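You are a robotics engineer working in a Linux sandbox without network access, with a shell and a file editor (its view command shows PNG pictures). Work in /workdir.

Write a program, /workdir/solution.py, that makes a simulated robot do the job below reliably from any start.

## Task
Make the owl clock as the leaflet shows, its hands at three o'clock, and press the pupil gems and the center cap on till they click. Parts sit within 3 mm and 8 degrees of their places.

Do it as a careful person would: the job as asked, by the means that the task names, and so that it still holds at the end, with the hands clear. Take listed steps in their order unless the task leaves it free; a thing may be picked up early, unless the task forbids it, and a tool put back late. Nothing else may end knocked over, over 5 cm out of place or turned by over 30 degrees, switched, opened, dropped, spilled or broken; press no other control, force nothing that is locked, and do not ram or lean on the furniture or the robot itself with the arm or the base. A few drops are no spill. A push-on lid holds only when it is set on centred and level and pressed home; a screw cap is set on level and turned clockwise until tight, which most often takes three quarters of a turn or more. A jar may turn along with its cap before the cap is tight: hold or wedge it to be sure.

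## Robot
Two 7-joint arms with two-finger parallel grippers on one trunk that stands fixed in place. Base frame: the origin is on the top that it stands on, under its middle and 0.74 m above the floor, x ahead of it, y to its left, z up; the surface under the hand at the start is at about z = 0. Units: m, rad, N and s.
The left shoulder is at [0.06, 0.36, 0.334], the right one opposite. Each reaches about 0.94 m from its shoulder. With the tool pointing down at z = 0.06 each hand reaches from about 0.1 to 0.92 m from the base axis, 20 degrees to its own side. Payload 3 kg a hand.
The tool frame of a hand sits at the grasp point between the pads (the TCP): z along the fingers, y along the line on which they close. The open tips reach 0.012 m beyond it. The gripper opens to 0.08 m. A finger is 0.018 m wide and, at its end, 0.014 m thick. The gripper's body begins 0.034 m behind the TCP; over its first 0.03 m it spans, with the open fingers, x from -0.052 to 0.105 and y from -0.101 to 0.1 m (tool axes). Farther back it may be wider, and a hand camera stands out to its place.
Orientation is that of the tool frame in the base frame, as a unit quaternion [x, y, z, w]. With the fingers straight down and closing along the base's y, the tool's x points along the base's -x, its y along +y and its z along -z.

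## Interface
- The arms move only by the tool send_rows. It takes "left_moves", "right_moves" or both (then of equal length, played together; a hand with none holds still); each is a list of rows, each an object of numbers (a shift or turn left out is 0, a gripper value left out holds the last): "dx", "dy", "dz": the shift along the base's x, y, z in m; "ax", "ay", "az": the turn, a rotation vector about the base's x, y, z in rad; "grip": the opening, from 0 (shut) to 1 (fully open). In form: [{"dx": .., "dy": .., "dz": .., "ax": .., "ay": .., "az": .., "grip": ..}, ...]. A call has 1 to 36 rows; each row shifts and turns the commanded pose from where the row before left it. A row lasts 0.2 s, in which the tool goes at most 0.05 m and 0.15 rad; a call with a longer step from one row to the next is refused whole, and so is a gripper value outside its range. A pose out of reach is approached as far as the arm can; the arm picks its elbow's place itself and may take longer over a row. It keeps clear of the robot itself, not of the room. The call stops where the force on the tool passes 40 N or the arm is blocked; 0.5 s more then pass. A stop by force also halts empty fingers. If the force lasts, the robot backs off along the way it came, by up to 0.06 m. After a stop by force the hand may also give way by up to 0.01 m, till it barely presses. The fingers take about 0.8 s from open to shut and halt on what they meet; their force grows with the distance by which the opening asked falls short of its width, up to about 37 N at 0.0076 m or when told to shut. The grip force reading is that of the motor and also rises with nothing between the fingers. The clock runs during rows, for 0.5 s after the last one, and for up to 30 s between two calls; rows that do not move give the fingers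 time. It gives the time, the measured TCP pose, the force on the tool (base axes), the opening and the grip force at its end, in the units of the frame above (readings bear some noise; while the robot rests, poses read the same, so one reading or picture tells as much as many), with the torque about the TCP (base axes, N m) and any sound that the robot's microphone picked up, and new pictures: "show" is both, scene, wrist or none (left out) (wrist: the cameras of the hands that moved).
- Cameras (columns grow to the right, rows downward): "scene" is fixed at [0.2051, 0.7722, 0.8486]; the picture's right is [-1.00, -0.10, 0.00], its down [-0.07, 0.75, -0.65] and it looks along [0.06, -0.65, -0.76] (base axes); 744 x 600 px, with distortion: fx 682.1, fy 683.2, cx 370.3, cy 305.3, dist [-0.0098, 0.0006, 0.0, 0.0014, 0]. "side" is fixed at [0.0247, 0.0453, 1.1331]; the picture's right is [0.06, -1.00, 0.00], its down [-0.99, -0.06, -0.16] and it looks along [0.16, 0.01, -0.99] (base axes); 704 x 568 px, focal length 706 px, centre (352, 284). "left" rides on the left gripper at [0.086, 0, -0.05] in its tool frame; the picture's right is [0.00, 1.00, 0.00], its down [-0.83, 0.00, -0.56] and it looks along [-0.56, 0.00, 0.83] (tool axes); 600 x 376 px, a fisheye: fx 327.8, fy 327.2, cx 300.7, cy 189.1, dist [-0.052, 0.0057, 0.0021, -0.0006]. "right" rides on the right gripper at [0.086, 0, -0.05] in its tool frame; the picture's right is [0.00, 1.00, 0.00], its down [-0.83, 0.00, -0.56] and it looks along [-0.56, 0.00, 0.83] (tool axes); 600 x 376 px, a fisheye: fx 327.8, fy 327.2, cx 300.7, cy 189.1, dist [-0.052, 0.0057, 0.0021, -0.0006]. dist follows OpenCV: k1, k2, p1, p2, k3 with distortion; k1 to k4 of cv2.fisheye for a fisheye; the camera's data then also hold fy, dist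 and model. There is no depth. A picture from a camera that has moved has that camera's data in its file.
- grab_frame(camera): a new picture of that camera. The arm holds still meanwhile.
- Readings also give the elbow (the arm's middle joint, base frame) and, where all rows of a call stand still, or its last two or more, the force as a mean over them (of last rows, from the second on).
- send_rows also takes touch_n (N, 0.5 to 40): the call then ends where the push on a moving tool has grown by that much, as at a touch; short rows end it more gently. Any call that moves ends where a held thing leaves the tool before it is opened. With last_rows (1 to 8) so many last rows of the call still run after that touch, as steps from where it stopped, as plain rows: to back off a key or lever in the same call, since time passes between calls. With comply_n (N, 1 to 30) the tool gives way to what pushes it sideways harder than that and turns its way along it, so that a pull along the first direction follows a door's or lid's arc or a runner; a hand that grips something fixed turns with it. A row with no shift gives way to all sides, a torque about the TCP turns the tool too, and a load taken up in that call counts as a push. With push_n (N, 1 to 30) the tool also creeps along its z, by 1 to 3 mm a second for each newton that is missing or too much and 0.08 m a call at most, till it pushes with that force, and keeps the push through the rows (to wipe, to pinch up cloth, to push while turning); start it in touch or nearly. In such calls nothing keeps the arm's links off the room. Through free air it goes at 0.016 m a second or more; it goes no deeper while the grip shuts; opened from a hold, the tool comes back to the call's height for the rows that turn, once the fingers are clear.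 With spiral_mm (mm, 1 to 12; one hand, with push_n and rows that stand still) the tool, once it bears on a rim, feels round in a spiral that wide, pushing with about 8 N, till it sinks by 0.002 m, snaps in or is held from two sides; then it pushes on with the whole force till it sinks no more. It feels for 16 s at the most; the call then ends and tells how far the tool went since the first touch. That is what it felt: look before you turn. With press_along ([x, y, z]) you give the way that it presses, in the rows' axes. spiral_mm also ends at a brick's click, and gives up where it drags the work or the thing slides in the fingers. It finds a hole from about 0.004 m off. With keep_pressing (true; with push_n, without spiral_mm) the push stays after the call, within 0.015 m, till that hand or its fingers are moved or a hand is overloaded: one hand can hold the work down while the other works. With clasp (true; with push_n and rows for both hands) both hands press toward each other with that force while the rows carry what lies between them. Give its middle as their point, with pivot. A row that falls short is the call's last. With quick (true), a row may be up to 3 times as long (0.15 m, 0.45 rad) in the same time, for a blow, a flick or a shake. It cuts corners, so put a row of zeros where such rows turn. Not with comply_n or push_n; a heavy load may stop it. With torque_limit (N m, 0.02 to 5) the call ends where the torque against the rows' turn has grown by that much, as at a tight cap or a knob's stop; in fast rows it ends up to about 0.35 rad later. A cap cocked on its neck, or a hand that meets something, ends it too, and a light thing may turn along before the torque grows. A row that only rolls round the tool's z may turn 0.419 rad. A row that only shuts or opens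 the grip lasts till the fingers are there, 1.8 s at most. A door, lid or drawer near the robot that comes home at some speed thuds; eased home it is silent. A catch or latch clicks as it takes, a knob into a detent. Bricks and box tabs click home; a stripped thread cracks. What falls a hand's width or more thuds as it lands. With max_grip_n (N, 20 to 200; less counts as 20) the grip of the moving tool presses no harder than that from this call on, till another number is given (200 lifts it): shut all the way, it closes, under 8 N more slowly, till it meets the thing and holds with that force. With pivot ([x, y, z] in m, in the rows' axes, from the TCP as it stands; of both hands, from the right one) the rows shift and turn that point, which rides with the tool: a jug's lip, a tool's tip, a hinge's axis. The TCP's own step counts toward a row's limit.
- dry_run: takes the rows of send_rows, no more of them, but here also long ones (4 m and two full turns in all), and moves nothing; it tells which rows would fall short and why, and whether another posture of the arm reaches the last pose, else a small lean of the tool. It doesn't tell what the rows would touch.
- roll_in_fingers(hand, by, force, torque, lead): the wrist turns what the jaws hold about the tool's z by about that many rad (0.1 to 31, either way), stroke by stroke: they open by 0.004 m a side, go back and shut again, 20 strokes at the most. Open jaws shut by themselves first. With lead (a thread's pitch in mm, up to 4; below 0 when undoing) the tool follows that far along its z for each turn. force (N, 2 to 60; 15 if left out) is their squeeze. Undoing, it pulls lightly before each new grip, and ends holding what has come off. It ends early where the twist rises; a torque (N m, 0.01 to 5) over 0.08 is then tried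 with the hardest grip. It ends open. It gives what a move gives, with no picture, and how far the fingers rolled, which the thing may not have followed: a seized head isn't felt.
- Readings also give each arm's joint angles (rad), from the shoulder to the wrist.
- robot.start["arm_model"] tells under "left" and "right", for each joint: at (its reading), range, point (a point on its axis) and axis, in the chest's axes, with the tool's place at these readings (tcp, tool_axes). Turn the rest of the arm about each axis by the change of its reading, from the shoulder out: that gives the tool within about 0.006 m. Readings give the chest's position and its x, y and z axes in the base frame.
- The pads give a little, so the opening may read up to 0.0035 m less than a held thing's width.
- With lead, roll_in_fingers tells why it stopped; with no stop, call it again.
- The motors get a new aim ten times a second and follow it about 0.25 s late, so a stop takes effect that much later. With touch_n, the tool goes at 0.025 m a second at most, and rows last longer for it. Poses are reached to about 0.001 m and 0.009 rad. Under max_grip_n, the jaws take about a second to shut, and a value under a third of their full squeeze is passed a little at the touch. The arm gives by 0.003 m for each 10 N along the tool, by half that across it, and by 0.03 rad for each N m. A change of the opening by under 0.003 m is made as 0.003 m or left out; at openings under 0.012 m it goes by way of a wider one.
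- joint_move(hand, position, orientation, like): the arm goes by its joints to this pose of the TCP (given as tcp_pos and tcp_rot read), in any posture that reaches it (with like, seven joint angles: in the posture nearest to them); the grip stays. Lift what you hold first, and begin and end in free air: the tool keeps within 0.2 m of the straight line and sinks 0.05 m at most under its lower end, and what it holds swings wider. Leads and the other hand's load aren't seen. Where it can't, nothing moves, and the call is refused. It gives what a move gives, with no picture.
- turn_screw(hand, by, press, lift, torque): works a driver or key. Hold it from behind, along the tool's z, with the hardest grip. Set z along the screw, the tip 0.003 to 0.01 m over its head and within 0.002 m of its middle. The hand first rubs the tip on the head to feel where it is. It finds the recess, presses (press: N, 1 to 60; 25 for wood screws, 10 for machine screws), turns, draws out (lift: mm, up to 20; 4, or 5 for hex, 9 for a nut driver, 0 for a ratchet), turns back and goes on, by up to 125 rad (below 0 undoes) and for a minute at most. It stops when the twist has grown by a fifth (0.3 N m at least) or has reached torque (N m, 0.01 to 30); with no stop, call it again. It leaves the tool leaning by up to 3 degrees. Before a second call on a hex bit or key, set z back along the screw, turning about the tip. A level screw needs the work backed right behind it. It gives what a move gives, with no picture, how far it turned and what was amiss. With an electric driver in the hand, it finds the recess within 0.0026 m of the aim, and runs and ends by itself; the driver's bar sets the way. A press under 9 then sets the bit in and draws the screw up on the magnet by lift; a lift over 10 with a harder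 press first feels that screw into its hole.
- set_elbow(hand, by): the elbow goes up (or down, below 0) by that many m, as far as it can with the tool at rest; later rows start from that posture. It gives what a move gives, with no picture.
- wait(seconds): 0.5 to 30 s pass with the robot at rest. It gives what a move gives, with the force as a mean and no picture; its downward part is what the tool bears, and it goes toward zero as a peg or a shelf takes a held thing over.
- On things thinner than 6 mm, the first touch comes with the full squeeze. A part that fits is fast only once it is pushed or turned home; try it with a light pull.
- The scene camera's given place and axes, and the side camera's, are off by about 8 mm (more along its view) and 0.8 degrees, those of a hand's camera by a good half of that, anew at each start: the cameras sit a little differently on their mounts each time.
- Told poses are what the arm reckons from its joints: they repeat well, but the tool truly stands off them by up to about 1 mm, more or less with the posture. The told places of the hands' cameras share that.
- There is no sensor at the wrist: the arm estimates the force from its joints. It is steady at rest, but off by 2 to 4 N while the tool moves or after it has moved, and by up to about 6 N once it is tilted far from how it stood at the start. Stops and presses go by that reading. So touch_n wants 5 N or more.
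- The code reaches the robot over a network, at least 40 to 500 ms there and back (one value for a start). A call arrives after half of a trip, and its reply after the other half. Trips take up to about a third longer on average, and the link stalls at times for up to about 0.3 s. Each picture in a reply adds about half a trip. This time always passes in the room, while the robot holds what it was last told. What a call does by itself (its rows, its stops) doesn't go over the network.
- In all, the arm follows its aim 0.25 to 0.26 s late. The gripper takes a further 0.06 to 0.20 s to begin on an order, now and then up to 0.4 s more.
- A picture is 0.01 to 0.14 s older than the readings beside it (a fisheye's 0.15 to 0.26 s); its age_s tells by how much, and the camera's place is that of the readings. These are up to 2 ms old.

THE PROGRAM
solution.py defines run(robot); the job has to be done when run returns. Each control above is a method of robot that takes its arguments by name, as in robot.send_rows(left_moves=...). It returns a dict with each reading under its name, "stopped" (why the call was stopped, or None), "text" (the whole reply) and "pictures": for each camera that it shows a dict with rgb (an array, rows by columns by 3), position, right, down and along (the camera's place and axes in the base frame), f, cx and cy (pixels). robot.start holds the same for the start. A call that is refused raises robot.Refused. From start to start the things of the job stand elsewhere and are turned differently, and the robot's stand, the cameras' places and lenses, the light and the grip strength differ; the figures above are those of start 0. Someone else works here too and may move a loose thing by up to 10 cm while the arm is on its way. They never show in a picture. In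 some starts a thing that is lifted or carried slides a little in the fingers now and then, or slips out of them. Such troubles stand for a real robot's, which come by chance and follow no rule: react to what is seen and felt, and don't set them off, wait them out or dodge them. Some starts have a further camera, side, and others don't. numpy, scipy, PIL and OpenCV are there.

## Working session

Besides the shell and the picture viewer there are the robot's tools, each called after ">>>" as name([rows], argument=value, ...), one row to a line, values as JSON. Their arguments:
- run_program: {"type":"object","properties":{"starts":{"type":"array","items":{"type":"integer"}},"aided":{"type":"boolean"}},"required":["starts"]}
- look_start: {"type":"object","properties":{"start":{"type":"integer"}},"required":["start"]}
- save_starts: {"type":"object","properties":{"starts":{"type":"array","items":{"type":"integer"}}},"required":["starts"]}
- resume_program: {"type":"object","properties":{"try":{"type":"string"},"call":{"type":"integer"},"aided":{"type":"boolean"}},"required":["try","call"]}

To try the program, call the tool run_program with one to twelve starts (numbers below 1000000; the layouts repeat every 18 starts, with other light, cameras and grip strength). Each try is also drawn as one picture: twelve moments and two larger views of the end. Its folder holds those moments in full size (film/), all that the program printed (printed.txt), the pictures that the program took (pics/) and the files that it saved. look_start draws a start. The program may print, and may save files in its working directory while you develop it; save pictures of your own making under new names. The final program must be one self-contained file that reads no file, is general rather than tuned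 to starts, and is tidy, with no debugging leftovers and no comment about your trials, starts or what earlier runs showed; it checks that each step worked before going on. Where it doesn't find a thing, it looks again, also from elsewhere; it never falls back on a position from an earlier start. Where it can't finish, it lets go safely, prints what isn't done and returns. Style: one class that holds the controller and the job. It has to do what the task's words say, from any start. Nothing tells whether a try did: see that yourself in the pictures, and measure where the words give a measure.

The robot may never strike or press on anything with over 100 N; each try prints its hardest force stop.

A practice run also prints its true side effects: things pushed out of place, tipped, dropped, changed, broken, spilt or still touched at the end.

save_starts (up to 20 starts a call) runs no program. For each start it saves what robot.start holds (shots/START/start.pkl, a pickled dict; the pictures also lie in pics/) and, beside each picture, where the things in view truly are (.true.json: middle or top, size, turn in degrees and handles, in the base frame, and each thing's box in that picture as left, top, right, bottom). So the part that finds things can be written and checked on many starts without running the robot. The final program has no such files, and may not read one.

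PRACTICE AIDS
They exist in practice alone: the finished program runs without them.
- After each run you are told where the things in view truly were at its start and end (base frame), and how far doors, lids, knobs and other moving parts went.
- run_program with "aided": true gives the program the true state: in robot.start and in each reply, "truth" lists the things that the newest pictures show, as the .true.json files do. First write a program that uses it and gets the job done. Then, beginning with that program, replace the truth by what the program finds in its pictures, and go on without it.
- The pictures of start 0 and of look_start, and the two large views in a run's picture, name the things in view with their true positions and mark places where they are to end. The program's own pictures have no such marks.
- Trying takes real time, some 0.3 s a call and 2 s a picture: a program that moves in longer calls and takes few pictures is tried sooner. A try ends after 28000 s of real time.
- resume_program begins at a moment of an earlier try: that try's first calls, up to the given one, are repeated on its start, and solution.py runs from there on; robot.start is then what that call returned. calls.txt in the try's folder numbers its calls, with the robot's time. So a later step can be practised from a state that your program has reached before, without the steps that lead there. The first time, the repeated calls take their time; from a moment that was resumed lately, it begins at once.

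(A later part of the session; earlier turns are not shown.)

```bash
cd /workdir; cat src/10_head.py src/30_class.py src/40_geom.py src/45_shape.py src/50_arm.py src/60_move.py
```

```text
"""Builds the owl clock of the leaflet, part by part, with two arms and their hand cameras."""
from collections import namedtuple
from types import SimpleNamespace as Record

import cv2
import numpy as np
from scipy.optimize import least_squares
from scipy.sparse.csgraph import shortest_path
from scipy.spatial.transform import Rotation

MM = 0.001
UP = np.array([0.0, 0.0, 1.0])
HANDS = ("left", "right")

# The robot: tool axes with the fingers down, and the hand camera in the tool frame.
DOWN = np.diag([-1.0, 1.0, -1.0])
LENS = np.array([0.086, 0.0, -0.05])
GAZE = np.array([-0.562, 0.0, 0.827])
MOUNT_SLACK = np.array([3 * MM, 3 * MM, 6 * MM, 0.01, 0.01, 0.01])
FULL_OPENING = 0.08
TIP, PAD = 12.3 * MM, 8.5 * MM
TIP_GAP, JAW_GAP, SQUEEZE, WALL = 2 * MM, 5 * MM, 1.2 * MM, 9 * MM
PUSH_FORCE, PRESS_FORCE = 12, 20
TRAVEL_HEIGHT = 0.115
AWKWARD, CRAMPED = 7, 100
HEADINGS = np.arange(16) * np.pi / 8
PITCHES, TIPPING_PITCHES = (-0.35, -0.15, 0, 0.15, 0.3, 0.5, 0.7, 0.8, 0.9), (-1.25, -1.1, -0.9, -0.5, 1.1)

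# The room: where the leaflet, the front wall and its shelf begin, and how far the right wall and the parts
# may be from the board's middle.
LEAFLET_FOOT = 0.495
ROOM_DEPTH = 0.68
SHELF_FRONT, SHELF_BOTTOM = 0.37, 0.66
WALL_DISTANCE, TABLE_REACH = 0.71, 0.55
LEAFLET_WIDTH, LEAFLET_SLOPE = 0.42, 1.37
BOARD_TOP, DIAL_TOP = 0.009, 0.034
OWL_HOME = np.array([-0.034, 0.0, 0.0])
BOARD_COLOUR = np.array([1.088, 1.02, 0.9], np.float32)

# How far a thing's pose may be off, along and about x, y and z: if it lies flat, if it may lie any way,
# if it is on its pegs, and (in the tool's axes) if it has slid between the fingers.
FLAT = np.array([5 * MM, 5 * MM, 0.7 * MM, 0.003, 0.003, 0.2])
ANY_WAY = np.array([5 * MM, 5 * MM, 5 * MM, 0.2, 0.2, 0.2])
PEGGED = np.array([0.4 * MM, 0.4 * MM, 3 * MM, 0.02, 0.02, 0.15])
SLIDE = np.array([3 * MM, 0.2 * MM, 3 * MM, 0.01, 0.1, 0.01])

# Colours, in a plane of log RGB that leaves out brightness: hue and its spread in degrees, least and full strength,
# and the difference between the channels below which a dark pixel counts less.
CHROMA = np.array([[0.816, 0.0], [-0.408, 0.707], [-0.408, -0.707]], np.float32)
COLOURS = {"purple": (-75, 22, 0.1, 0.28, 20), "pink": (-26, 17, 0.06, 0.2, 30), "orange": (33, 9, 0.5, 0.75, 20),
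           "yellow": (53, 9, 0.35, 0.65, 20), "teal": (179, 18, 0.12, 0.32, 20), "red": (-2, 10, 0.22, 0.45, 20),
           "blue": (-145, 18, 0.1, 0.32, 12), "gold": (40, 18, 0.3, 0.9, 20)}

# The leaflet's steps, in order: the part, its place on the owl in mm (from the dial's middle, x toward the head,
# y to the left, z up), its turn in degrees, the top of its pegs, and whether it is pressed till it clicks.
PLATE = -0.4
Step = namedtuple("Step", "name place turn peg click", defaults=(0, 8.3, False))
STEPS = (
    Step("wing", (13.9, 75.45, PLATE), -2), Step("wing", (13.9, -75.45, PLATE), 2),
    Step("foot", (-73.2, 30, PLATE)), Step("foot", (-73.2, -30, PLATE)),
    Step("beak", (72.5, 0, PLATE)),
    Step("yellow eye", (109.1, 34, PLATE), peg=17.3), Step("teal eye", (109.1, -34, PLATE), peg=17.3),
    Step("gem", (109.1, 34, PLATE + 9), peg=17.3, click=True), Step("gem", (109.1, -34, PLATE + 9), peg=17.3, click=True),
    Step("hour hand", (0, 0, 0.8), -90, 28), Step("minute hand", (0, 0, 9.8), 0, 28),
    Step("cap", (0, 0, 18.8), peg=28, click=True),
)
POINTERS = ("hour hand", "minute hand")


class OwlClock:
    """Moves the arms, reads the pictures and does the job."""

    def __init__(self, robot):
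        self.robot = robot
        self.state = robot.start
        self.random = np.random.default_rng(0)
        self.arms = {hand: self.arm_model(hand) for hand in HANDS}
        self.aim = {hand: self.tool(hand) for hand in HANDS}
        self.mount = {hand: np.zeros(6) for hand in HANDS}
        self.active = None
        self.owl = None
        self.berth = None
        self.leaflet = (-1.0, 1.0)
        self.wall = -0.53
        self.gains = {hand: np.ones(3, np.float32) for hand in HANDS}
        self.body = self.owl_shape()
        self.kinds = self.part_shapes()
        self.board = None
        self.parts = []
        self.held = None
        self.clicked = False
        self.failures = []
        self.bumps = []
        self.doubted = []

    # ------------------------------------------------------------------ poses

    @staticmethod
    def pose(place=(0, 0, 0), axes=np.eye(3)):
        """The 4 x 4 pose with this origin and these axes."""
        pose = np.eye(4)
        pose[:3, :3], pose[:3, 3] = axes, place
        return pose

    @staticmethod
    def turn(x=0.0, y=0.0, z=0.0):
        return Rotation.from_rotvec([x, y, z]).as_matrix()

    @staticmethod
    def placed(pose, points):
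        return np.asarray(points) @ pose[:3, :3].T + pose[:3, 3]

    @staticmethod
    def heading(pose):
        return np.arctan2(pose[1, 0], pose[0, 0])

    @staticmethod
    def lean(pose):
        return np.arccos(np.clip(pose[2, 2], -1, 1))

    def moved(self, pose, shift, turn=(0, 0, 0)):
        """The pose shifted along, and turned on the spot about, the base's axes."""
        return self.pose(pose[:3, 3] + shift, self.turn(*turn) @ pose[:3, :3])

    def laid(self, pose, level):
        """The pose brought to a level, and to lie flat."""
        return self.pose([*pose[:2, 3], level], self.turn(z=self.heading(pose)))

    @staticmethod
    def offset(start, end):
        """The shift and the turn, in base axes, that lead from one pose to another."""
        return np.r_[end[:3, 3] - start[:3, 3], Rotation.from_matrix(end[:3, :3] @ start[:3, :3].T).as_rotvec()]

    # ------------------------------------------------------------------ shapes, built of convex solids

    @staticmethod
    def circle(radius, x=0.0, y=0.0, count=40):
        angle = np.arange(count) * 2 * np.pi / count
        return np.c_[np.cos(angle), np.sin(angle)] * radius + [x, y]

    @staticmethod
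    def box(x0, x1, y0, y1):
        return np.array([[x0, y0], [x1, y0], [x1, y1], [x0, y1]], float)

    @staticmethod
    def solid(outline, *levels):
        """The corners, in metres, of an outline given in millimetres at these heights."""
        return np.vstack([np.c_[outline, np.full(len(outline), level)] for level in levels]) * MM

    @staticmethod
    def cloud(solids):
        """Points along the edges of these solids."""
        return np.vstack([np.linspace(corners, np.roll(corners, 1, 0), 1 + 70 // len(corners), False).reshape(-1, 3)
                          for corners in solids])

    @staticmethod
    def lattice(*values):
        """Every combination of these values, one in a row."""
        return np.stack(np.meshgrid(*values, indexing="ij"), -1).reshape(-1, len(values))

    def plan_view(self, solids, pose, cell, corner, shape):
        """The cells of a grid (rows along x, columns along y) that these solids cover."""
        mask = np.zeros(shape, np.uint8)
        for solid in solids:
            cells = (self.placed(pose, solid)[:, 1::-1] - corner[::-1]) / cell
            cv2.fillConvexPoly(mask, cv2.convexHull(np.round(8 * cells).astype(np.int32)), 1, shift=3)
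        return mask

    def fingers(self, opening):
        """Both fingers in the tool frame, each as a tip and a shank."""
        gap = opening / 2 / MM
        tip = np.vstack([self.solid(self.box(-9, 9, gap, gap + 12), 10), self.solid(self.box(-10, 10, gap, gap + 18), -10)])
        shank = np.vstack([self.solid(self.box(-10, 10, gap + 3, gap + 18), -10), self.solid(self.box(-11, 11, gap + 3, gap + 27), -45)])
        return [solid * [1, side, 1] for solid in (tip, shank) for side in (1, -1)]

    def owl_shape(self):
        """The body as layers of (look, solids), about the dial's middle, with x toward the head."""
        circle, box, solid = self.circle, self.box, self.solid

        def peg(x, y, height):
            return np.vstack([solid(circle(2.9, x, y, 16), PLATE, height - 1.5), solid(circle(1.4, x, y, 16), height)])

        ear = np.vstack([[[143, 38], [120, 71]], circle(3, 157.4, 68.7, 12)])
        branch = np.vstack([circle(6, x, y, 16) for x in (-84.9, -71) for y in (53.9, -53.9)])
        plate = [circle([95.4, 91.8], 10, 0, 72), [[60, 70], [143, 71.5], [143, -71.5], [60, -70]], ear, ear * [1, -1], branch]
        ticks = [solid(box(45.1, 49.9, -half, half), 0) @ self.turn(z=hour * np.pi / 6)
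                 for hour, half in enumerate([1.25, 0.75, 0.75] * 4)]
        pegs = [peg(78, 0, 8.3), peg(67, 0, 8.3)] + [
            peg(x, side * y, height) for side in (1, -1)
            for x, y, height in ((109.1, 34, 17.3), (35.9, 74.7, 8.3), (-8.1, 76.2, 8.3), (-73.2, 39, 8.3), (-73.2, 21, 8.3))]
        return [("dark", [solid(outline, PLATE - 9, PLATE) for outline in plate]), ("light", [solid(circle(52.1, count=72), 0)]),
                ("dark", ticks), ("light", pegs), ("dark", [solid(circle(5.9), 0, 0.8), peg(0, 0, 28)])]

    def part_shapes(self):
        """The kinds of part, each about the middle of its holes at its underside, as it lies on the owl.

        A grip is a pair of opposite places on the part's side, in millimetres; a rough one only serves to move it about,
        as does the one across its faces. A small part has a blind hole; a sided one has another outline when upside down;
        one with a back then has another colour.
        """
        circle, solid = self.circle, self.solid

        def kind(look, solids, holes, grips, face=None, rough=(), back=None, round=False, small=False, sided=False):
            model = [(look, face or solids)]
            model += [("black" if look == "dark" else "dark", [solid(circle(3.35, *at, 24), level) for at in holes])
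                      for level in (-0.1, 9)[:2 - small]]
            cloud = self.cloud(face or solids)
            plan = self.plan_view(face or solids, np.eye(4), MM, (-0.06, -0.06), (120, 120))
            middle = np.r_[(np.argwhere(plan).mean(0) - 60) * MM, cloud[:, 2].mean()]
            walls = [[np.linspace([*place, 0.5], [*place, 8.5], 10) for place in grip] for grip in (*grips, *rough)]
            walls += [[np.linspace([0, -4, level], [0, 4, level], 10) for level in (0, 9)]] * (not small)
            return Record(look=look, solids=solids, model=model, cloud=cloud, skin=self.cloud(solids), middle=middle,
                          area=plan.sum() * MM ** 2, walls=np.array(walls) * MM, true_grips=len(grips),
                          back=back, round=round, small=small, sided=sided)

        def across(radius):
            return [(place, -place) for place in circle(radius, count=16)[:8]]

        def clock_hand(look, root, tip):
            blade = [[5, root], [tip - 6, 3], [tip, 0], [tip - 6, -3], [5, -root]]
            return kind(look, [solid(circle(9), 0, 9), solid(blade, 0, 1.6)], [(0, 0)], across(8.6)[1::2],
                        rough=across(9.2)[::2], sided=True)

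        def eye(look):
            disc = [solid(circle(26), 0, 9)], [(0, 0)], across(26)
            return kind(look, *disc, [solid(circle(20), 9)], back=kind("white", *disc, round=True), round=True)

        cos, sin = circle(1, count=64).T
        wing = np.c_[53.85 * cos - 4, sin * (15.8 + 4.7 * cos)]
        foot = [np.vstack([circle(4, x, y, 16) for x in (4, -5) for y in (14, -14)])] + [circle(6.3, -8.9, y, 24) for y in (-11.8, 0, 11.8)]
        askew = [((-3.1 + x, y), (-3.1 - x, -y)) for x, side in ((13.9, 5.1), (14.7, 9.5), (9.6, 17), (6, 18.4)) for y in (side, -side)]
        beak = [[16.25, 0], [9.5, 11.75], [1.6, 11.75], [-18.15, 0], [1.6, -11.75], [9.5, -11.75]]
        gem = np.vstack([solid(circle(radius), level) for radius, level in ((8.8, 0), (9.2, 8.7), (5, 13.1))])
        cap = np.vstack([solid(circle(radius), level) for radius, level in ((7.8, 0), (7.8, 8.8), (7, 12.2), (4.8, 13.5), (2, 14.4))])
        return {
            "wing": kind("purple", [solid(wing, 0, 9)], [(22, 0), (-22, 0)], [((8, 16.45), (8, -16.45))],
                         rough=[((-16, 14.4), (-16, -14.4)), ((28, 15), (28, -15))]),
            "foot": kind("pink", [solid(outline, 0, 9) for outline in foot], [(0, 9), (0, -9)],
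                         [((8, 0), (-15.2, 0)), ((-3, 18), (-3, -18))], rough=askew),
            "beak": kind("orange", [solid(beak, 0, 9)], [(5.5, 0), (-5.5, 0)],
                         [((5.5, 11.75), (5.5, -11.75))], rough=[((9.5, 11.75), (-3, -9)), ((9.5, -11.75), (-3, 9))]),
            "yellow eye": eye("yellow"), "teal eye": eye("teal"),
            "hour hand": clock_hand("red", 3.7, 30), "minute hand": clock_hand("blue", 3.2, 44),
            "cap": kind("gold", [cap], [(0, 0)], across(8), round=True, small=True, sided=True),
            "gem": kind("dark", [gem], [(0, 0)], across(9.2), round=True, small=True, sided=True),
        }

    # ------------------------------------------------------------------ the arms' geometry

    @staticmethod
    def balls(start, end, count, radius, guard=0.0):
        """A row of balls: centre, radius, and the radius by which the robot keeps them off its arms' bases."""
        return [(*centre, radius, radius + guard) for centre in np.linspace(start, end, count)]

    @staticmethod
    def other(hand):
        return HANDS[hand == "left"]

    def arm_model(self, hand):
        """Joint axes of an arm, and balls that cover its links."""
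        told = self.robot.start["arm_model"][hand]
        chest = np.array(self.robot.start["chest position"])
        point, axis = np.array(told["point"]) + chest, np.array(told["axis"])
        axis /= np.linalg.norm(axis, axis=1)[:, None]
        tool = self.pose(told["tcp"] + chest, Rotation.from_matrix(np.array(told["tool_axes"]).T).as_matrix())
        shoulder, upper, elbow, wrist = point[1:5]
        fore = axis[4] * np.sign(axis[4] @ (wrist - elbow))
        x, y = shoulder[:2]

        def on_tool(start, end, *size):
            return self.balls(*self.placed(tool, [start, end]), *size)

        links = {
            0: self.balls(shoulder - 0.062 * axis[1], shoulder + 0.062 * axis[1], 3, 0.07),
            2: self.balls(0.7 * shoulder + 0.3 * upper, upper, 4, 0.06)
            + self.balls(elbow - 0.055 * axis[3], elbow + 0.055 * axis[3], 3, 0.058),
            4: self.balls(wrist - 0.35 * fore, wrist - 0.2 * fore, 3, 0.06)
            + self.balls(wrist - 0.13 * fore, wrist, 3, 0.045),
            5: self.balls(wrist - 0.07 * axis[5], wrist + 0.07 * axis[5], 3, 0.05, 0.008)
            + on_tool((0, 0, -0.215), (0, 0, -0.215), 1, 0.052),
            6: on_tool((0, 0, -0.17), (0, 0, -0.125), 2, 0.048) + on_tool((0, -0.07, -0.068), (0, 0.07, -0.068), 5, 0.036, 0.008)
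            + on_tool((0.055, 0, -0.11), (0.092, 0, -0.06), 3, 0.024, -0.017),
        }
        base = (self.balls((x, y, 0.19), (x, y, 0.26), 2, 0.066) + self.balls((x, y, 0.06), (x - 0.08, y, 0.06), 2, 0.09)
                + self.balls((x, y, 0.13), (x, y, 0.13), 1, 0.092) + self.balls((x - 0.11, y - 0.05, 0), (x - 0.11, y + 0.05, 0), 2, 0.06))
        return Record(point=point, axis=axis, tool=tool, rest=np.array(told["at"]), range=np.array(told["range"]),
                      balls=np.vstack(list(links.values())), base=np.array(base),
                      link=np.concatenate([[joint] * len(balls) for joint, balls in links.items()]))

    def link_poses(self, hand, angles):
        """How far each link has moved from its start, for many postures at once: turns and shifts."""
        arm = self.arms[hand]
        turn, shift, turns, shifts = np.tile(np.eye(3), (len(angles), 1, 1)), np.zeros((len(angles), 3)), [], []
        for joint in range(7):
            own = Rotation.from_rotvec((angles[:, joint] - arm.rest[joint])[:, None] * arm.axis[joint]).as_matrix()
            shift = shift + np.einsum("nij,nj->ni", turn, arm.point[joint] - own @ arm.point[joint])
            turn = turn @ own
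            turns.append(turn)
            shifts.append(shift)
        return np.stack(turns, 1), np.stack(shifts, 1)

    def tool_at(self, hand, angles):
        turns, shifts = self.link_poses(hand, angles[None])
        return self.pose(shifts[0, 6], turns[0, 6]) @ self.arms[hand].tool

    def solve(self, hand, poses, angles, steps=40):
        """Joint angles for many tool poses, by damped steps from the given ones, and which of them arrive."""
        arm = self.arms[hand]
        low, high = arm.range[:, 0] + 0.05, arm.range[:, 1] - 0.05
        for _ in range(steps):
            turns, shifts = self.link_poses(hand, angles)
            tip = turns[:, 6] @ arm.tool[:3, 3] + shifts[:, 6]
            twist = Rotation.from_matrix(poses[:, :3, :3] @ (turns[:, 6] @ arm.tool[:3, :3]).transpose(0, 2, 1))
            error = np.c_[poses[:, :3, 3] - tip, 0.3 * twist.as_rotvec()]
            axes = np.einsum("nkij,kj->nki", turns, arm.axis)
            levers = tip[:, None] - np.einsum("nkij,kj->nki", turns, arm.point) - shifts
            slope = np.concatenate([np.cross(axes, levers), 0.3 * axes], 2)
            pull = np.einsum("nki,ni->nk", slope, error)
            slope *= ~((angles <= low) & (pull < 0) | (angles >= high) & (pull > 0))[..., None]
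            step = (slope @ np.linalg.solve(slope.transpose(0, 2, 1) @ slope + 3e-4 * np.eye(6), error[..., None]))[..., 0]
            angles = np.clip(angles + step / np.maximum(1, 2 * np.abs(step).max(1))[:, None], low, high)
        return angles, np.linalg.norm(error, axis=1) < MM

    def covering(self, hand, angles):
        """The balls that cover an arm for many postures."""
        arm = self.arms[hand]
        turns, shifts = self.link_poses(hand, angles)
        centres = np.einsum("nkij,kj->nki", turns[:, arm.link], arm.balls[:, :3]) + shifts[:, arm.link]
        return np.concatenate([centres, np.tile(arm.balls[:, 3:], (len(angles), 1, 1))], 2)

    def clearance(self, hand, angles, idle=None, floor=-0.03):
        """The arm's distance from the robot, the leaflet, the walls and the level `floor`, for many postures."""
        def gap(these, those, guarded=True):
            apart = np.linalg.norm(these[:, :, None, :3] - those[..., None, :, :3], axis=-1)
            return (apart - these[:, :, None, 3 + guarded] - those[..., None, :, 3]).min((1, 2))

        arm, partner = self.arms[hand], self.other(hand)
        balls = self.covering(hand, angles).astype(np.float32)
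        idle = self.joints(partner) if idle is None else idle
        mast = (self.balls((0, 0, 0.025), (0, 0, 0.025), 1, 0.05) + self.balls((0.05, 0, 0.088), (-0.08, 0, 0.088), 5, 0.028)
                + self.balls((0, 0, 0.12), (-0.13, 0, 0.83), 16, 0.026) + self.balls((-0.13, -0.08, 0.88), (-0.13, 0.08, 0.88), 3, 0.07))
        around = np.vstack([self.arms[partner].base, self.covering(partner, idle[None])[0]]).astype(np.float32)
        x, y, z, radius, _ = balls.transpose(2, 0, 1)
        leaflet = np.maximum(0.808 * (LEAFLET_FOOT - x) + 0.589 * z, np.maximum(self.leaflet[0] - y, y - self.leaflet[1]))
        walls = np.minimum(np.minimum(ROOM_DEPTH - x, y - self.wall), np.maximum(SHELF_FRONT - x, SHELF_BOTTOM - z))
        room = np.minimum(np.minimum(leaflet, walls) + 0.015, z - floor) - radius
        room -= 0.01 * (room < 0.015)
        return np.min([gap(balls[:, arm.link > 0], np.float32(mast), False), gap(balls[:, arm.link > 0], around),
                       gap(balls[:, arm.link >= 4], arm.base), gap(balls[:, arm.link >= 5], balls[:, arm.link <= 2]),
                       room[:, arm.link > 0].min(1)], 0)

    def rest_posture(self, hand):
        """The arm drawn up and turned away from the work, as far as the wall lets it."""
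        for away, twist in ((-1.2, 0), (-1.2, 0.8), (-0.4, 0), (-0.15, 0), (0, 0)):
            angles = np.array([away, -0.6, twist, 2.6, 0.0, 1.14, -np.pi / 2])
            balls = self.covering(hand, angles[None])[0]
            if (balls[:, 1] - balls[:, 3]).min() > self.wall + 0.05:
                break
        return angles

    def strain(self, hand, angles):
        """How awkward postures are: twisted, near a joint's end, or near something; from CRAMPED on, too near."""
        arm = self.arms[hand]
        spare = np.minimum(angles - arm.range[:, 0], arm.range[:, 1] - angles)
        room = self.clearance(hand, angles, self.rest_posture(self.other(hand)))
        return (angles ** 2 @ [0.03, 0.05, 0.2, 0, 0.15, 0, 0.01] + 4 * np.maximum(0.25 - spare, 0).sum(1)
                + 90 * np.maximum(0.045 - room, 0) + 2 * (room < 0.015) + CRAMPED * (room < 0.005))

    def postures(self, hand, poses, seeds=8):
        """The easiest posture for each tool pose, and its strain: infinite where there is none."""
        arm = self.arms[hand]
        side = arm.axis[0, 2]
        bearing = np.arctan2(*(poses[:, :3, 3] - arm.point[0]).T[1::-1])
        roll = side * (bearing - np.arctan2(-poses[:, 0, 1], poses[:, 1, 1]))
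        best, least = np.tile([0.0, 0.2, 0.0, 2.4, 0.0, 0.5, 0.0], (len(poses), 1)), np.full(len(poses), np.inf)
        best[:, 0], best[:, 6] = side * bearing, (roll + 1.25 * np.pi) % (2 * np.pi) - 1.25 * np.pi
        chosen = np.arange(len(poses))
        for widest in (1.3, 0.9):
            spread = np.tile(np.linspace(0, widest, seeds), len(chosen))[:, None] * [0.8, 0.4, 1, 0.2, 1.6, 0.4, 1.6]
            start = np.repeat(best[chosen], seeds, 0) + spread * self.random.normal(size=spread.shape)
            angles, arrived = self.solve(hand, np.repeat(poses[chosen], seeds, 0), np.clip(start, *arm.range.T))
            cost = np.where(arrived, self.strain(hand, angles), np.inf).reshape(-1, seeds)
            best[chosen], least[chosen] = angles[cost.argmin(1) + seeds * np.arange(len(chosen))], cost.min(1)
            chosen = np.flatnonzero((least > 1.5) & (least < CRAMPED + AWKWARD))
            if least.min() < 0.7 or not len(chosen):
                break
        return best, np.where(least < CRAMPED, least, np.inf)

    # ------------------------------------------------------------------ moving

    def tool(self, hand):
        return self.pose(self.state[hand + "_tcp_pos"], Rotation.from_quat(self.state[hand + "_tcp_rot"]).as_matrix())

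    def joints(self, hand):
        return np.array(self.state[hand + "_joint angles"])

    def opening(self, hand):
        return self.state[hand + "_opening"]

    def note(self, reply):
        """Keeps a call's readings, and whether a click was heard."""
        self.state = reply
        self.clicked |= any(sound in str(reply.get("heard")) for sound in ("snap", "click"))

    def rows(self, hand, goal, stride=0.04):
        """Rows that lead the commanded pose straight to the goal."""
        way = self.offset(self.aim[hand], goal)
        count = int(min(36, max(np.linalg.norm(way[:3]) / stride, np.linalg.norm(way[3:]) / 0.12) + 1))
        return [dict(zip(("dx", "dy", "dz", "ax", "ay", "az"), map(float, way / count)))] * count

    def send(self, hand, rows, goal=None, **options):
        """Plays rows; true if they ran through and the tool stands at the goal."""
        self.note(self.robot.send_rows(**{hand + "_moves": rows}, **options))
        arrived = (goal is not None and not self.state["stopped"]
                   and np.linalg.norm(self.offset(self.tool(hand), goal) * [1, 1, 1, 0.1, 0.1, 0.1]) < 4 * MM)
        self.aim[hand] = goal if arrived else self.tool(hand)
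        return arrived

    def glide(self, hand, goal, stride=0.04, **options):
        return self.send(hand, self.rows(hand, goal, stride), goal, **options)

    def jaws(self, hand, width, **options):
        self.send(hand, [{"grip": float(np.clip(width / FULL_OPENING, 0, 1))}], self.aim[hand], **options)

    def route(self, hand, goal):
        """Postures that lead the arm to the goal on clear straight lines in joint space; none if there is no way."""
        start = self.joints(hand)
        ends = np.array([start, goal])
        lifted = [self.moved(self.tool_at(hand, angles), shift) for angles in ends
                  for shift in ((0, 0, 0.06), (0.05, 0, 0.15), (0.12, 0, 0.1))]
        near = self.solve(hand, np.array(lifted), np.repeat(ends, 3, 0))[0]
        between = start + (goal - start) * self.random.uniform(0, 1, (150, 7)) + self.random.normal(0, 0.4, (150, 7)) - [0, 0.3, 0, 0.3, 0, 0, 0]
        nodes = np.vstack([ends, near, np.clip(between, *(self.arms[hand].range + [0.1, -0.1]).T)])
        room = self.clearance(hand, nodes, floor=0.05)
        needed = min(0.03, room[0] - 0.004, room[1] - 0.004)
        nodes = nodes[room > needed]
        length = np.linalg.norm((nodes[:, None] - nodes) * [1, 1, 1, 1, 0.5, 0.5, 0.2], axis=2) + 0.5
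        lowest = min(TRAVEL_HEIGHT, self.tool(hand)[2, 3], self.tool_at(hand, goal)[2, 3]) - 0.012
        for _ in range(300):
            distance, previous = shortest_path(length, indices=1, return_predecessors=True)
            if np.isinf(distance[0]):
                break
            path = [0]
            while path[-1] != 1:
                path.append(previous[path[-1]])
            for a, b in zip(path, path[1:]):
                line = np.linspace(nodes[a], nodes[b], int(12 * length[a, b]))
                turns, shifts = self.link_poses(hand, line)
                height = (turns[:, 6] @ self.arms[hand].tool[:3, 3] + shifts[:, 6])[:, 2]
                if self.clearance(hand, line, floor=0.05).min() < needed or height.min() < lowest:
                    length[a, b] = length[b, a] = np.inf
                    break
            else:
                return list(nodes[path[1:]])
        return []

    def hop(self, hand, angles, halvings=2):
        """A short move by the joints or, where the robot refuses that, in halves and in the end by rows."""
        pose = self.tool_at(hand, angles)
        try:
            self.note(self.robot.joint_move(hand=hand, position=pose[:3, 3].tolist(), like=angles.tolist(),
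                                            orientation=Rotation.from_matrix(pose[:3, :3]).as_quat().tolist()))
        except self.robot.Refused:
            if not halvings:
                return self.glide(hand, pose)
            return all(self.hop(hand, end, halvings - 1) for end in ((self.joints(hand) + angles) / 2, angles))
        self.aim[hand] = self.tool(hand) if self.state["stopped"] else pose
        return not self.state["stopped"]

    def swing(self, hand, goal):
        """Takes the arm to a posture through free air; false if it doesn't get there."""
        path = self.route(hand, goal) or self.route(hand, goal)
        for node in path:
            start = self.joints(hand)
            pieces = int(np.abs((node - start) * [1, 1, 1, 1, 0.7, 0.7, 0.2]).max() / 1.1) + 1
            if not all(self.hop(hand, angles) for angles in np.linspace(start, node, pieces + 1)[1:]):
                return False
        return bool(path)

    def rise(self, hand):
        """Lifts the tool straight up to the height at which it travels."""
        if self.aim[hand][2, 3] < TRAVEL_HEIGHT - 0.005:
            self.glide(hand, self.moved(self.aim[hand], UP * (TRAVEL_HEIGHT - self.aim[hand][2, 3])), 0.025)

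    def park(self, hand):
        self.rise(hand)
        if np.abs(self.joints(hand) - self.rest_posture(hand)).max() > 0.3:
            self.swing(hand, self.rest_posture(hand))

    def reach(self, way):
        """Brings an arm to the posture in which a way begins, with the other arm parked; remembers a failure."""
        self.park(self.other(way.hand))
        self.active = way.hand
        self.rise(way.hand)
        arrived = self.swing(way.hand, way.above)
        if not arrived and (self.held is None or self.holding()):
            self.failures.append((way.hand, way.pose))
        return arrived
```

```bash
cd /workdir; cat src/70_see.py src/75_find.py
```

```text
    # ------------------------------------------------------------------ pictures

    def snap(self, hand):
        """A picture from a hand's camera, once the arm has settled."""
        self.note(self.robot.wait(seconds=0.5))
        return self.picture(self.robot.grab_frame(camera=hand)["pictures"][hand], hand, self.tool(hand), self.opening(hand))

    def picture(self, told, hand, tool, opening):
        axes = Rotation.from_matrix(np.array([told["right"], told["down"], told["along"]]).T).as_matrix()
        rgb = cv2.GaussianBlur(np.asarray(told["rgb"], np.float32), (0, 0), 0.6)
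        rim = (rgb.max(2) < 2).astype(np.uint8)
        rim[:3] = rim[-3:] = rim[:, :3] = rim[:, -3:] = 1
        return Record(rgb=rgb, rim=rim, hand=hand, tool=tool, opening=opening, told=self.pose(told["position"], axes),
                      focal=np.array([told["f"], told["fy"]]), middle=np.array([told["cx"], told["cy"]]),
                      bend=np.r_[told["dist"][::-1], 1.0])

    def camera(self, picture):
        """The camera's pose, put right by what is known of its mount."""
        mount = self.mount[picture.hand]
        return picture.told @ self.pose(mount[:3], self.turn(*mount[3:]))

    def project(self, picture, points):
        camera = self.camera(picture)
        local = (points - camera[:3, 3]) @ camera[:3, :3]
        radius = np.hypot(local[..., 0], local[..., 1]) + 1e-12
        angle = np.minimum(np.arctan2(radius, local[..., 2]), 1.7)
        return local[..., :2] * (angle * np.polyval(picture.bend, angle ** 2) / radius)[..., None] * picture.focal + picture.middle

    def rays(self, picture, pixels):
        """Unit directions, in base axes, in which the camera sees these pixels."""
        flat = (pixels - picture.middle) / picture.focal
        angle = bent = np.linalg.norm(flat, axis=-1, keepdims=True) + 1e-12
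        for _ in range(6):
            angle = bent / np.polyval(picture.bend, angle ** 2)
        return np.concatenate([flat / bent * np.sin(angle), np.cos(angle)], -1) @ self.camera(picture)[:3, :3].T

    @staticmethod
    def sample(image, pixels):
        return cv2.remap(image, pixels.astype(np.float32), None, cv2.INTER_LINEAR)

    def hulls(self, picture, solids, pose):
        """The outline of each convex solid: its corners in space and in the picture."""
        for solid in solids:
            corners = self.placed(pose, solid)
            pixels = self.project(picture, corners)
            order = cv2.convexHull(pixels.astype(np.float32), returnPoints=False)[:, 0]
            yield corners[order], pixels[order]

    def shadow(self, picture, solids, pose, margin=0):
        """The pixels that these solids cover, with a margin in pixels."""
        mask = np.zeros(picture.rgb.shape[:2], np.uint8)
        for _, pixels in self.hulls(picture, solids, pose):
            outline = np.round(8 * pixels).astype(np.int32)
            cv2.fillConvexPoly(mask, outline, 1, shift=3)
            if margin:
                cv2.polylines(mask, [outline], True, 1, 2 * margin, shift=3)
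        return mask

    def cue(self, picture, look, rgb):
        """How much these colours have this look: dark, light, black, white, coloured, paler than wood, or a part's."""
        rgb = rgb * self.gains[picture.hand]
        if look in ("dark", "light"):
            return np.log(rgb + 6).mean(-1) * (1.5 if look == "light" else -1.5)
        if look == "black":
            return np.clip(1.5 - rgb.mean(-1) / 8, 0, 1)
        chroma = np.log(rgb + 6) @ CHROMA
        if look == "coloured":
            return np.linalg.norm(chroma, axis=-1)
        if look == "white":
            return np.clip(2 - np.linalg.norm(chroma, axis=-1) / 0.04, 0, 1) * (rgb.mean(-1) > picture.rgb.mean())
        if look == "pale":
            return -3.5 * np.clip(chroma[..., 0], 0.1, 0.5)
        hue, spread, least, full, vivid = COLOURS[look]
        off = (np.degrees(np.arctan2(chroma[..., 1], chroma[..., 0])) - hue + 180) % 360 - 180
        strength = (np.linalg.norm(chroma, axis=-1) - least) / (full - least)
        return np.clip([strength, 2 - np.abs(off) / spread, (np.ptp(rgb, axis=-1) / vivid - 0.4) / 0.6], 0, 1).prod(0)

    def blind(self, picture):
        """The pixels that show the camera's own fingers, or nothing."""
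        return self.shadow(picture, self.fingers(picture.opening), picture.tool, 4) | picture.rim

    def contour(self, picture, model, pose, blind):
        """Points on the visible outlines of a model's layers, with their outward normals; a flat layer under 0 faces down."""
        facing = self.camera(picture)[:3, 3] - pose[:3, 3]
        facing = pose[:3, 2] @ facing / np.linalg.norm(facing)
        for look, solids in model[::-1]:
            if np.ptp(solids[0][:, 2]) == 0 and (facing < 0.3 if solids[0][0, 2] >= 0 else facing > -0.6):
                continue
            points, normals = [], []
            for corners, pixels in self.hulls(picture, solids, pose):
                sides = np.roll(pixels, -1, 0) - pixels
                length = np.linalg.norm(sides, axis=1)
                ends = np.cumsum(length)
                along = np.linspace(0, ends[-1], int(ends[-1] / max(2.0, ends[-1] / 120)) + 2)[1:-1]
                side = np.searchsorted(ends, along)
                share = ((ends[side] - along) / length[side])[:, None]
                points.append(share * corners[side] + (1 - share) * corners[(side + 1) % len(corners)])
                normals.append(sides[side, ::-1] * [1, -1] / length[side, None])
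            points, normals = np.vstack(points), np.vstack(normals)
            if len(points):
                pixels, own = self.project(picture, points), self.shadow(picture, solids, pose)
                clear = self.sample(1 - blind, pixels[None])[0] > self.sample(own, (pixels + 2.5 * normals)[None])[0]
                if clear.any():
                    yield look, points[clear], normals[clear], pixels[clear]
            blind = blind | self.shadow(picture, solids, pose, 2)

    def edges(self, picture, model, pose, reach, blind):
        """For each outline point: its place, its normal, and where along that the edge is seen (or nan)."""
        steps = np.arange(-reach - 1.5, reach + 2, 0.5)
        found = [np.zeros((0, 6))]
        for look, points, normals, pixels in self.contour(picture, model, pose, blind):
            profile = self.sample(picture.rgb, pixels[:, None] + steps[:, None] * normals[:, None])
            cue = self.cue(picture, look, profile)
            if look in COLOURS and abs(pose[2, 2]) < 0.82:
                shade = self.cue(picture, "dark", profile)
                cue = np.maximum(cue, np.clip(1.5 * (shade - shade.min(1, keepdims=True)) - 0.5, 0, 0.9))
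            slope = np.linalg.norm(profile[:, 2:] - profile[:, :-2], axis=2)
            before, peak, after = slope[:, 1:-3], slope[:, 2:-2], slope[:, 3:-1]
            rise = cue[:, :-6] - cue[:, 6:]
            score = np.where((peak >= before) & (peak > after) & (rise > 0.25), rise * np.sqrt(peak), 0)
            best = np.arange(len(score)), (score / (1 + (steps[3:-3] / reach) ** 2)).argmax(1)
            shift = steps[3:-3][best[1]] + 0.25 * (before - after)[best] / np.minimum((before + after - 2 * peak)[best], -1e-6)
            found.append(np.c_[points, normals, np.where(score[best] > 0, shift + (pixels * normals).sum(1), np.nan)])
        found = np.vstack(found)
        return found[:, :3], found[:, 3:5], found[:, 5]

    def fit(self, model, pose, pictures, slack, reaches=(10, 5, 3, 2), cover=None, axes=np.eye(3), apparent=None):
        """Moves a model till its outlines lie on the pictures' edges.

        `slack` is how far it may be off, along and about `axes`; `cover` gives for each picture the pixels that other
        things hide. With `apparent`, the place where each picture seems to show it, the camera's mount is fitted too.
        Returns the pose, the share of the outline that is borne out (in all, and in each picture), the number of points
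        that are, and by how many pixels each point misses its edge.
        """
        start, count, calibrate = pose, len(pictures), apparent is not None
        frame = np.kron(np.eye(2), axes)
        stiffness = np.diag(np.r_[np.zeros(6), (MOUNT_SLACK if calibrate else np.full(6, 1e-7)) ** -2.0,
                                  np.tile([(0.3 * MM) ** -2] * 3 + [0.2 ** -2], count)])
        stiffness[:6, :6] = frame @ np.diag(np.asarray(slack, float) ** -2) @ frame.T
        extra = np.zeros((count, 4))
        extra[:, :3] = apparent - pose[:3, 3] if calibrate else 0
        hidden = [self.blind(picture) | (cover[k] if cover else 0) for k, picture in enumerate(pictures)]
        for reach in reaches:
            seen = []
            for k, picture in enumerate(pictures):
                shifted = self.moved(pose, extra[k, :3])
                points, normals, edge = self.edges(picture, model, shifted, reach, hidden[k])
                seen.append((self.placed(np.linalg.inv(shifted), points), normals, edge))
            for _ in range(3):
                mount = self.mount[pictures[0].hand]
                curvature = stiffness.copy()
                pull = -stiffness @ np.r_[self.offset(start, pose), mount * calibrate, extra.ravel()]
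                misses = []
                for k, (picture, (points, normals, edge)) in enumerate(zip(pictures, seen)):
                    points, camera = self.placed(pose, points) + extra[k, :3], self.camera(picture)
                    along = (self.project(picture, points + 1e-5 * np.eye(4, 3)[:, None]) * normals).sum(2)
                    gradient, miss = (along[:3] - along[3]).T / 1e-5, np.nan_to_num(edge - along[3] - extra[k, 3], nan=1e3)
                    slope = np.zeros((len(points), len(pull)))
                    slope[:, :12] = np.c_[gradient, np.cross(points - pose[:3, 3], gradient), -gradient @ picture.told[:3, :3],
                                          -np.cross(points - camera[:3, 3], gradient) @ picture.told[:3, :3]]
                    slope[:, 12 + 4 * k:16 + 4 * k] = np.c_[gradient, np.ones(len(points))]
                    weight = 2 / (1 + (miss / (0.4 * reach)) ** 2) ** 2
                    curvature += slope.T * weight @ slope
                    pull += slope.T @ (weight * miss)
                    misses.append(miss)
                step = np.linalg.solve(curvature, pull)
                pose, extra = self.moved(pose, step[:3], step[3:6]), extra + step[12:].reshape(count, 4)
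                self.mount[pictures[0].hand] = mount + step[6:12] * calibrate
        shares = [(np.abs(miss) < 1).sum() / max(len(miss), 1) for miss in misses]
        misses = np.abs(np.concatenate(misses))
        return Record(pose=pose, support=(misses < 1).sum() / max(len(misses), 1), shares=shares, points=(misses < 1).sum(), misses=misses)

    # ------------------------------------------------------------------ finding things

    def spread_over(self, pictures, look, points):
        """The pictures' mean cue at a grid of points; where none shows a point, the mean of all."""
        total, count = np.zeros((2, *points.shape[:2]), np.float32)
        for picture in pictures:
            pixels = self.project(picture, points)
            shown = self.sample(1 - self.blind(picture), pixels)
            total += shown * self.cue(picture, look, self.sample(picture.rgb, pixels))
            count += shown
        return np.where(count > 0, total / np.maximum(count, 1), total.sum() / max(count.sum(), 1))

    def spot(self, model, level, pictures, headings):
        """Where a large flat thing is, roughly, by matching its plan with the pictures."""
        cell, corner = 3 * MM, np.array([-0.05, -0.6])
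        grid = np.dstack([*(np.mgrid[:250, :430] * cell + corner[:, None, None]), np.full((250, 430), level)])
        seen, best = self.spread_over(pictures, model[0][0], grid), []
        for heading in headings:
            pose = self.pose(axes=self.turn(z=heading))
            extent = self.placed(pose, np.vstack(model[0][1]))[:, :2]
            low, shape = extent.min(0) - 0.015, (np.ptp(extent, axis=0) / cell + 10).astype(int)
            plan = sum(sign * self.plan_view(solids, pose, cell, low, shape).astype(np.float32)
                       for sign, (_, solids) in zip((1, -1), model))
            _, match, _, at = cv2.minMaxLoc(cv2.matchTemplate(seen, plan, cv2.TM_CCOEFF_NORMED))
            best.append((match, self.moved(pose, [*(corner + cell * np.array(at[::-1]) - low), level])))
        return max(best, key=lambda option: option[0])[1]

    def whereabouts(self, part, picture):
        return picture.tool @ part.hold if part is self.held else part.pose

    @staticmethod
    def alike(look, other):
        """Whether two colours are near enough in hue to be taken for one another."""
        return look in COLOURS and other in COLOURS and np.cos(np.radians(COLOURS[look][0] - COLOURS[other][0])) > 0.3

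    def cover(self, picture, height, but=None):
        """The pixels in which things that stand higher than `height` may hide something."""
        mask = np.zeros_like(picture.rim)
        for part in self.parts:
            pose = self.whereabouts(part, picture)
            if part is not but and pose[2, 3] + 8 * MM > height:
                mask |= self.shadow(picture, part.kind.solids, pose, 3)
        if DIAL_TOP - 5 * MM > height:
            mask |= self.shadow(picture, self.body[0][1], self.owl, 3)
        return mask

    def hidden(self, picture, part):
        return self.blind(picture) | self.cover(picture, part.pose[2, 3] + 4 * MM, part)

    def fit_owl(self, pictures, pose, reaches=(10, 5, 3, 2)):
        """Measures the owl's pose anew; false if the pictures don't show it there."""
        cover = [self.cover(picture, DIAL_TOP) for picture in pictures]
        fit = self.fit(self.body, self.laid(pose, DIAL_TOP), pictures, FLAT * [1, 1, 2, 1, 1, 1], reaches, cover)
        if fit.support > 0.55 and fit.points > 80:
            self.owl = fit.pose
            for part in self.parts:
                part.pose = self.owl @ self.seat(part.step) if part.step else part.pose
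        return self.owl is fit.pose

    def fit_part(self, part, pose, pictures, slack, reaches=(10, 5, 3, 2), axes=np.eye(3)):
        cover = [self.cover(picture, pose[2, 3] + 4 * MM, part) for picture in pictures]
        slack = slack * ([1, 1, 1, 0.3, 0.3, 0.01] if part.kind.round and self.lean(pose) < 0.5 else 1)
        return self.fit(part.kind.model, pose, pictures, slack, reaches, cover, axes)

    def spot_owl(self, picture):
        pose = self.spot(self.body, DIAL_TOP, [picture], np.radians(np.arange(-180, 180, 10)))
        return self.fit_owl([picture], pose, (14, 8, 5, 3, 2))

    def spot_board(self, pictures):
        """Measures the board and the leaflet's ends, and takes the board's colour to balance the cameras."""
        slab = [self.solid(self.box(-160, 160, -330, 330), 0)]
        model = [("pale", slab)]
        pose = self.spot(model, BOARD_TOP, pictures, [0.0])
        cover = [self.cover(picture, 0) for picture in pictures]
        fit = self.fit(model, pose, pictures, FLAT * [1, 1, 0.1, 1, 1, 0.1], cover=cover)
        self.board = Record(solids=slab, pose=self.laid(fit.pose, BOARD_TOP))
        self.wall, self.berth = self.board.pose[1, 3] - WALL_DISTANCE, self.placed(self.board.pose, OWL_HOME)
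        y, z = np.meshgrid(np.arange(-0.7, 0.8, 0.005), [0.02, 0.035, 0.05, 0.065])
        pale = self.spread_over(pictures, "pale", np.dstack([LEAFLET_FOOT + 0.008 + z / LEAFLET_SLOPE, y, z])).mean(0)
        run = np.convolve(pale - pale.mean(), np.ones(round(LEAFLET_WIDTH / 0.005)), "same")
        middle = y[0, np.where(np.abs(y[0] - self.board.pose[1, 3]) < 0.15, run, -np.inf).argmax()]
        self.leaflet = middle + np.array([-1, 1]) * (LEAFLET_WIDTH / 2 + 0.01)

    def balance(self, picture):
        """Sets a camera's colour gains so that the board round the owl has its usual colour."""
        pixels = self.project(picture, self.placed(self.board.pose, self.solid(self.circle(125, count=200), 0)))[None]
        shown = self.sample(1 - (self.blind(picture) | self.cover(picture, 0)), pixels) > 0
        if shown.sum() > 20:
            white = np.median(self.sample(picture.rgb, pixels)[shown], 0) / BOARD_COLOUR
            self.gains[picture.hand] = white.mean() / white

    def blobs(self, picture, kind, but=None):
        """Patches of a kind's colour and about its size that no other known thing accounts for."""
        cue, known = self.cue(picture, kind.look, picture.rgb), self.blind(picture)
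        levels = np.where(self.shadow(picture, self.body[0][1], self.owl, 3), DIAL_TOP, BOARD_TOP)
        light = self.shadow(picture, self.body[1][1], self.owl)
        for part in self.parts:
            if part.step and not part.kind.small and part.name not in POINTERS:
                top = self.shadow(picture, [solid[solid[:, 2] > 0] for solid in part.kind.solids], part.pose)
                levels[top > 0], light = DIAL_TOP + WALL, light | top
                known |= top & (self.cue(picture, part.kind.look, picture.rgb) > 0.3) if kind.look == "dark" else 0
            alike = self.alike(kind.look, part.kind.look) or kind.look == "white" or kind.look == "dark" and part.kind.small
            if alike and part is not but:
                known |= self.shadow(picture, part.kind.solids, self.whereabouts(part, picture), 3)
        if kind.look == "dark":
            cue -= cv2.morphologyEx(cue, cv2.MORPH_OPEN, np.ones((75, 75))) + 0.6
            known |= self.cover(picture, -1, but) > cv2.erode(light, np.ones((5, 5)))
        if kind.look in ("dark", "gold", "orange", "yellow", "white"):
            known |= self.shadow(picture, self.body[1 if kind.look == "white" else -1][1], self.owl, 3)
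        count, labels, stats, middles = cv2.connectedComponentsWithStats((cue > 0.5).astype(np.uint8) & ~known)
        lens, found = self.camera(picture)[:3, 3], []
        for label, ray in zip(range(1, count), self.rays(picture, middles[1:])):
            reach = (lens[2] - levels[tuple(middles[label, ::-1].astype(int))] - 4 * MM) / max(-ray[2], 1e-3)
            place, size = lens + reach * ray, stats[label, 4] * (reach / picture.focal[0]) ** 2 / kind.area
            on_table = -0.04 < place[0] < LEAFLET_FOOT + 0.01 and abs(place[1] - self.board.pose[1, 3]) < TABLE_REACH
            if 0.35 < size < 2.2 and reach < 0.7 and on_table:
                mask = labels == label
                if kind.look != "dark" or self.cue(picture, "coloured", np.median(picture.rgb[mask], 0)) < 0.5:
                    found.append(Record(picture=picture, mask=mask.astype(np.uint8), lens=lens, ray=ray, place=place))
        return found

    def level(self, place):
        """The height of what lies under a place: a part on the owl, the owl, the board or the table."""
        local = self.placed(np.linalg.inv(self.board.pose), place)
        on_board = (np.abs(local[:2]) < self.board.solids[0].max(0)[:2]).all()
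        return max((top for top in (DIAL_TOP, DIAL_TOP + WALL) if place[2] > top), default=BOARD_TOP * on_board)

    def ranked(self, kind, blobs, middle, leans):
        """A part's attitudes with these leans and any heading, those first whose outlines suit the blobs best."""
        ranks = []
        for lean in leans:
            turns = Rotation.from_euler("z", np.radians(np.arange(0, 360, 12))[:, None]).as_matrix() @ self.turn(*lean)
            misfit = np.zeros(len(turns))
            for blob in blobs:
                pixels = self.project(blob.picture, middle + (kind.cloud - kind.middle) @ turns.transpose(0, 2, 1)).astype(np.float32)
                outline = max(cv2.findContours(blob.mask, cv2.RETR_EXTERNAL, cv2.CHAIN_APPROX_NONE)[0], key=len)[:, 0]
                outline = outline[::len(outline) // 40 + 1].astype(np.float32)
                misfit += self.sample(cv2.distanceTransform(1 - blob.mask, cv2.DIST_L2, 3), pixels).mean(1)
                misfit += np.sqrt(((pixels[:, :, None] - outline) ** 2).sum(3).min(1)).mean(1)
            ranks += zip(misfit, turns)
        return [turn for _, turn in sorted(ranks, key=lambda rank: rank[0])]

    def recognise(self, kind, blobs, but=None):
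        """The pose that best explains these blobs of one part: lying flat and face up, unless it clearly lies otherwise."""
        across = [np.eye(3) - np.outer(blob.ray, blob.ray) for blob in blobs] + [0.01 * np.outer(UP, UP)]
        middle = np.linalg.solve(sum(across), sum(a @ blob.place for a, blob in zip(across, blobs + blobs[:1])))
        pictures = [blob.picture for blob in blobs]
        cover = [self.cover(picture, middle[2] - 2 * MM, but) for picture in pictures]

        def fits(leans, tries, level=None):
            tried = []
            for turn in self.ranked(kind, blobs, middle, leans):
                if len(tried) < tries and all((turn * other).sum(0)[2 * kind.round:].min() < 0.85 for other in tried):
                    tried.append(turn)
                    pose = self.pose(middle - turn @ kind.middle, turn)
                    if level is not None:
                        pose[2, 3] = level - (kind.skin @ turn[2]).min()
                    fit = self.fit(kind.model, pose, pictures, ANY_WAY if level is None else FLAT, (8, 5, 3, 2), cover)
                    fit.pose[2, 3] -= min(self.placed(fit.pose, kind.skin)[:, 2].min() + MM, 0)
                    fit.flat = self.lean(fit.pose) < 0.04
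                    doubt = (level is None) * (0.12 if kind.round else 0.05) + 0.01 * self.lean(fit.pose)
                    fit.merit = (fit.support - doubt - 0.4) * len(fit.misses)
                    yield fit

        found = [*fits([(0, 0)], 3, self.level(middle)), *fits([(np.pi, 0)] * kind.sided, 1, self.level(middle))]
        if len(blobs) > 1 and max(fit.support for fit in found) < 0.93:
            found += fits([(np.pi / 2, 0)] * kind.round, 8, self.level(middle))
            found += fits([(0, 0)] + [lean * way for lean, count in ((0.4, 4), (0.9, 4), (1.57, 16), (2.3, 4))[:3 + kind.sided]
                                      for way in self.circle(1, count=1 if kind.round else count)], 6)
        best = max(found, key=lambda fit: fit.merit)
        whole = sum(len(self.edges(picture, kind.model, best.pose, 2, 0 * picture.rim)[0]) for picture in pictures)
        best.support = min(best.support, best.points / (0.6 * whole + 1))
        if best.flat:
            best.pose = self.laid(best.pose, best.pose[2, 3])
        elif kind.round:
            best.pose[:3, :3] = self.turn(z=np.arctan2(*best.pose[1::-1, 2])) @ self.turn(y=self.lean(best.pose))
        return best

    def shows(self, picture, part):
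        """How much of a part's colour is where it is believed to be, or nan if that place isn't well in view."""
        clear = self.shadow(picture, part.kind.model[0][1], part.pose)
        whole = clear.sum()
        clear &= ~self.hidden(picture, part)
        if clear.sum() < max(0.7 * whole, 150):
            return np.nan
        cue = self.cue(picture, part.kind.look, picture.rgb[clear > 0])
        if part.kind.look == "dark":
            around = self.shadow(picture, part.kind.solids, part.pose, 12) > clear
            cue -= np.percentile(self.cue(picture, "dark", picture.rgb[around]), 20) + 0.4
        return (cue > 0.4).mean()

    def notice(self, picture, wanted=None, least=0.4):
        """Forgets loose parts that have left their place, and takes in missing ones that the picture shows.

        A wanted part needs only the support `least`, has the first claim on what was taken for a part of like colour,
        and is also looked for by its back.
        """
        sought = [(name, kind, least if name == wanted else 0.4) for name, kind in self.kinds.items()]
        sought += [(name, kind.back, 0.6) for name, kind in self.kinds.items() if name == wanted and kind.back]
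        for part in [part for part in self.parts if not part.step and part is not self.held]:
            if self.shows(picture, part) < (2 if wanted and self.alike(self.kinds[wanted].look, part.kind.look) else 0.15):
                self.forget(part)
        for name, kind, needed in sought:
            if self.missing(name):
                fits = [self.recognise(kind, [blob]) for blob in self.blobs(picture, kind)[:6]]
                fits = sorted(((fit.support - 0.15 * self.doubts(fit.pose), fit) for fit in fits), key=lambda rated: -rated[0])
                self.parts += [Record(name=name, kind=kind, pose=fit.pose, flat=True, face_down=False, step=None)
                               for support, fit in fits[:self.missing(name)] if support > needed]

    def doubts(self, pose):
        """How often a part was looked for in vain at about this place."""
        return sum(np.linalg.norm(place - pose[:3, 3]) < 0.02 for place in self.doubted)

    def missing(self, name):
        return sum(step.name == name for step in STEPS) - sum(part.name == name for part in self.parts)

    def loose(self, name):
        return [part for part in self.parts if part.name == name and not part.step]

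    def forget(self, part):
        self.parts = [other for other in self.parts if other is not part]
```

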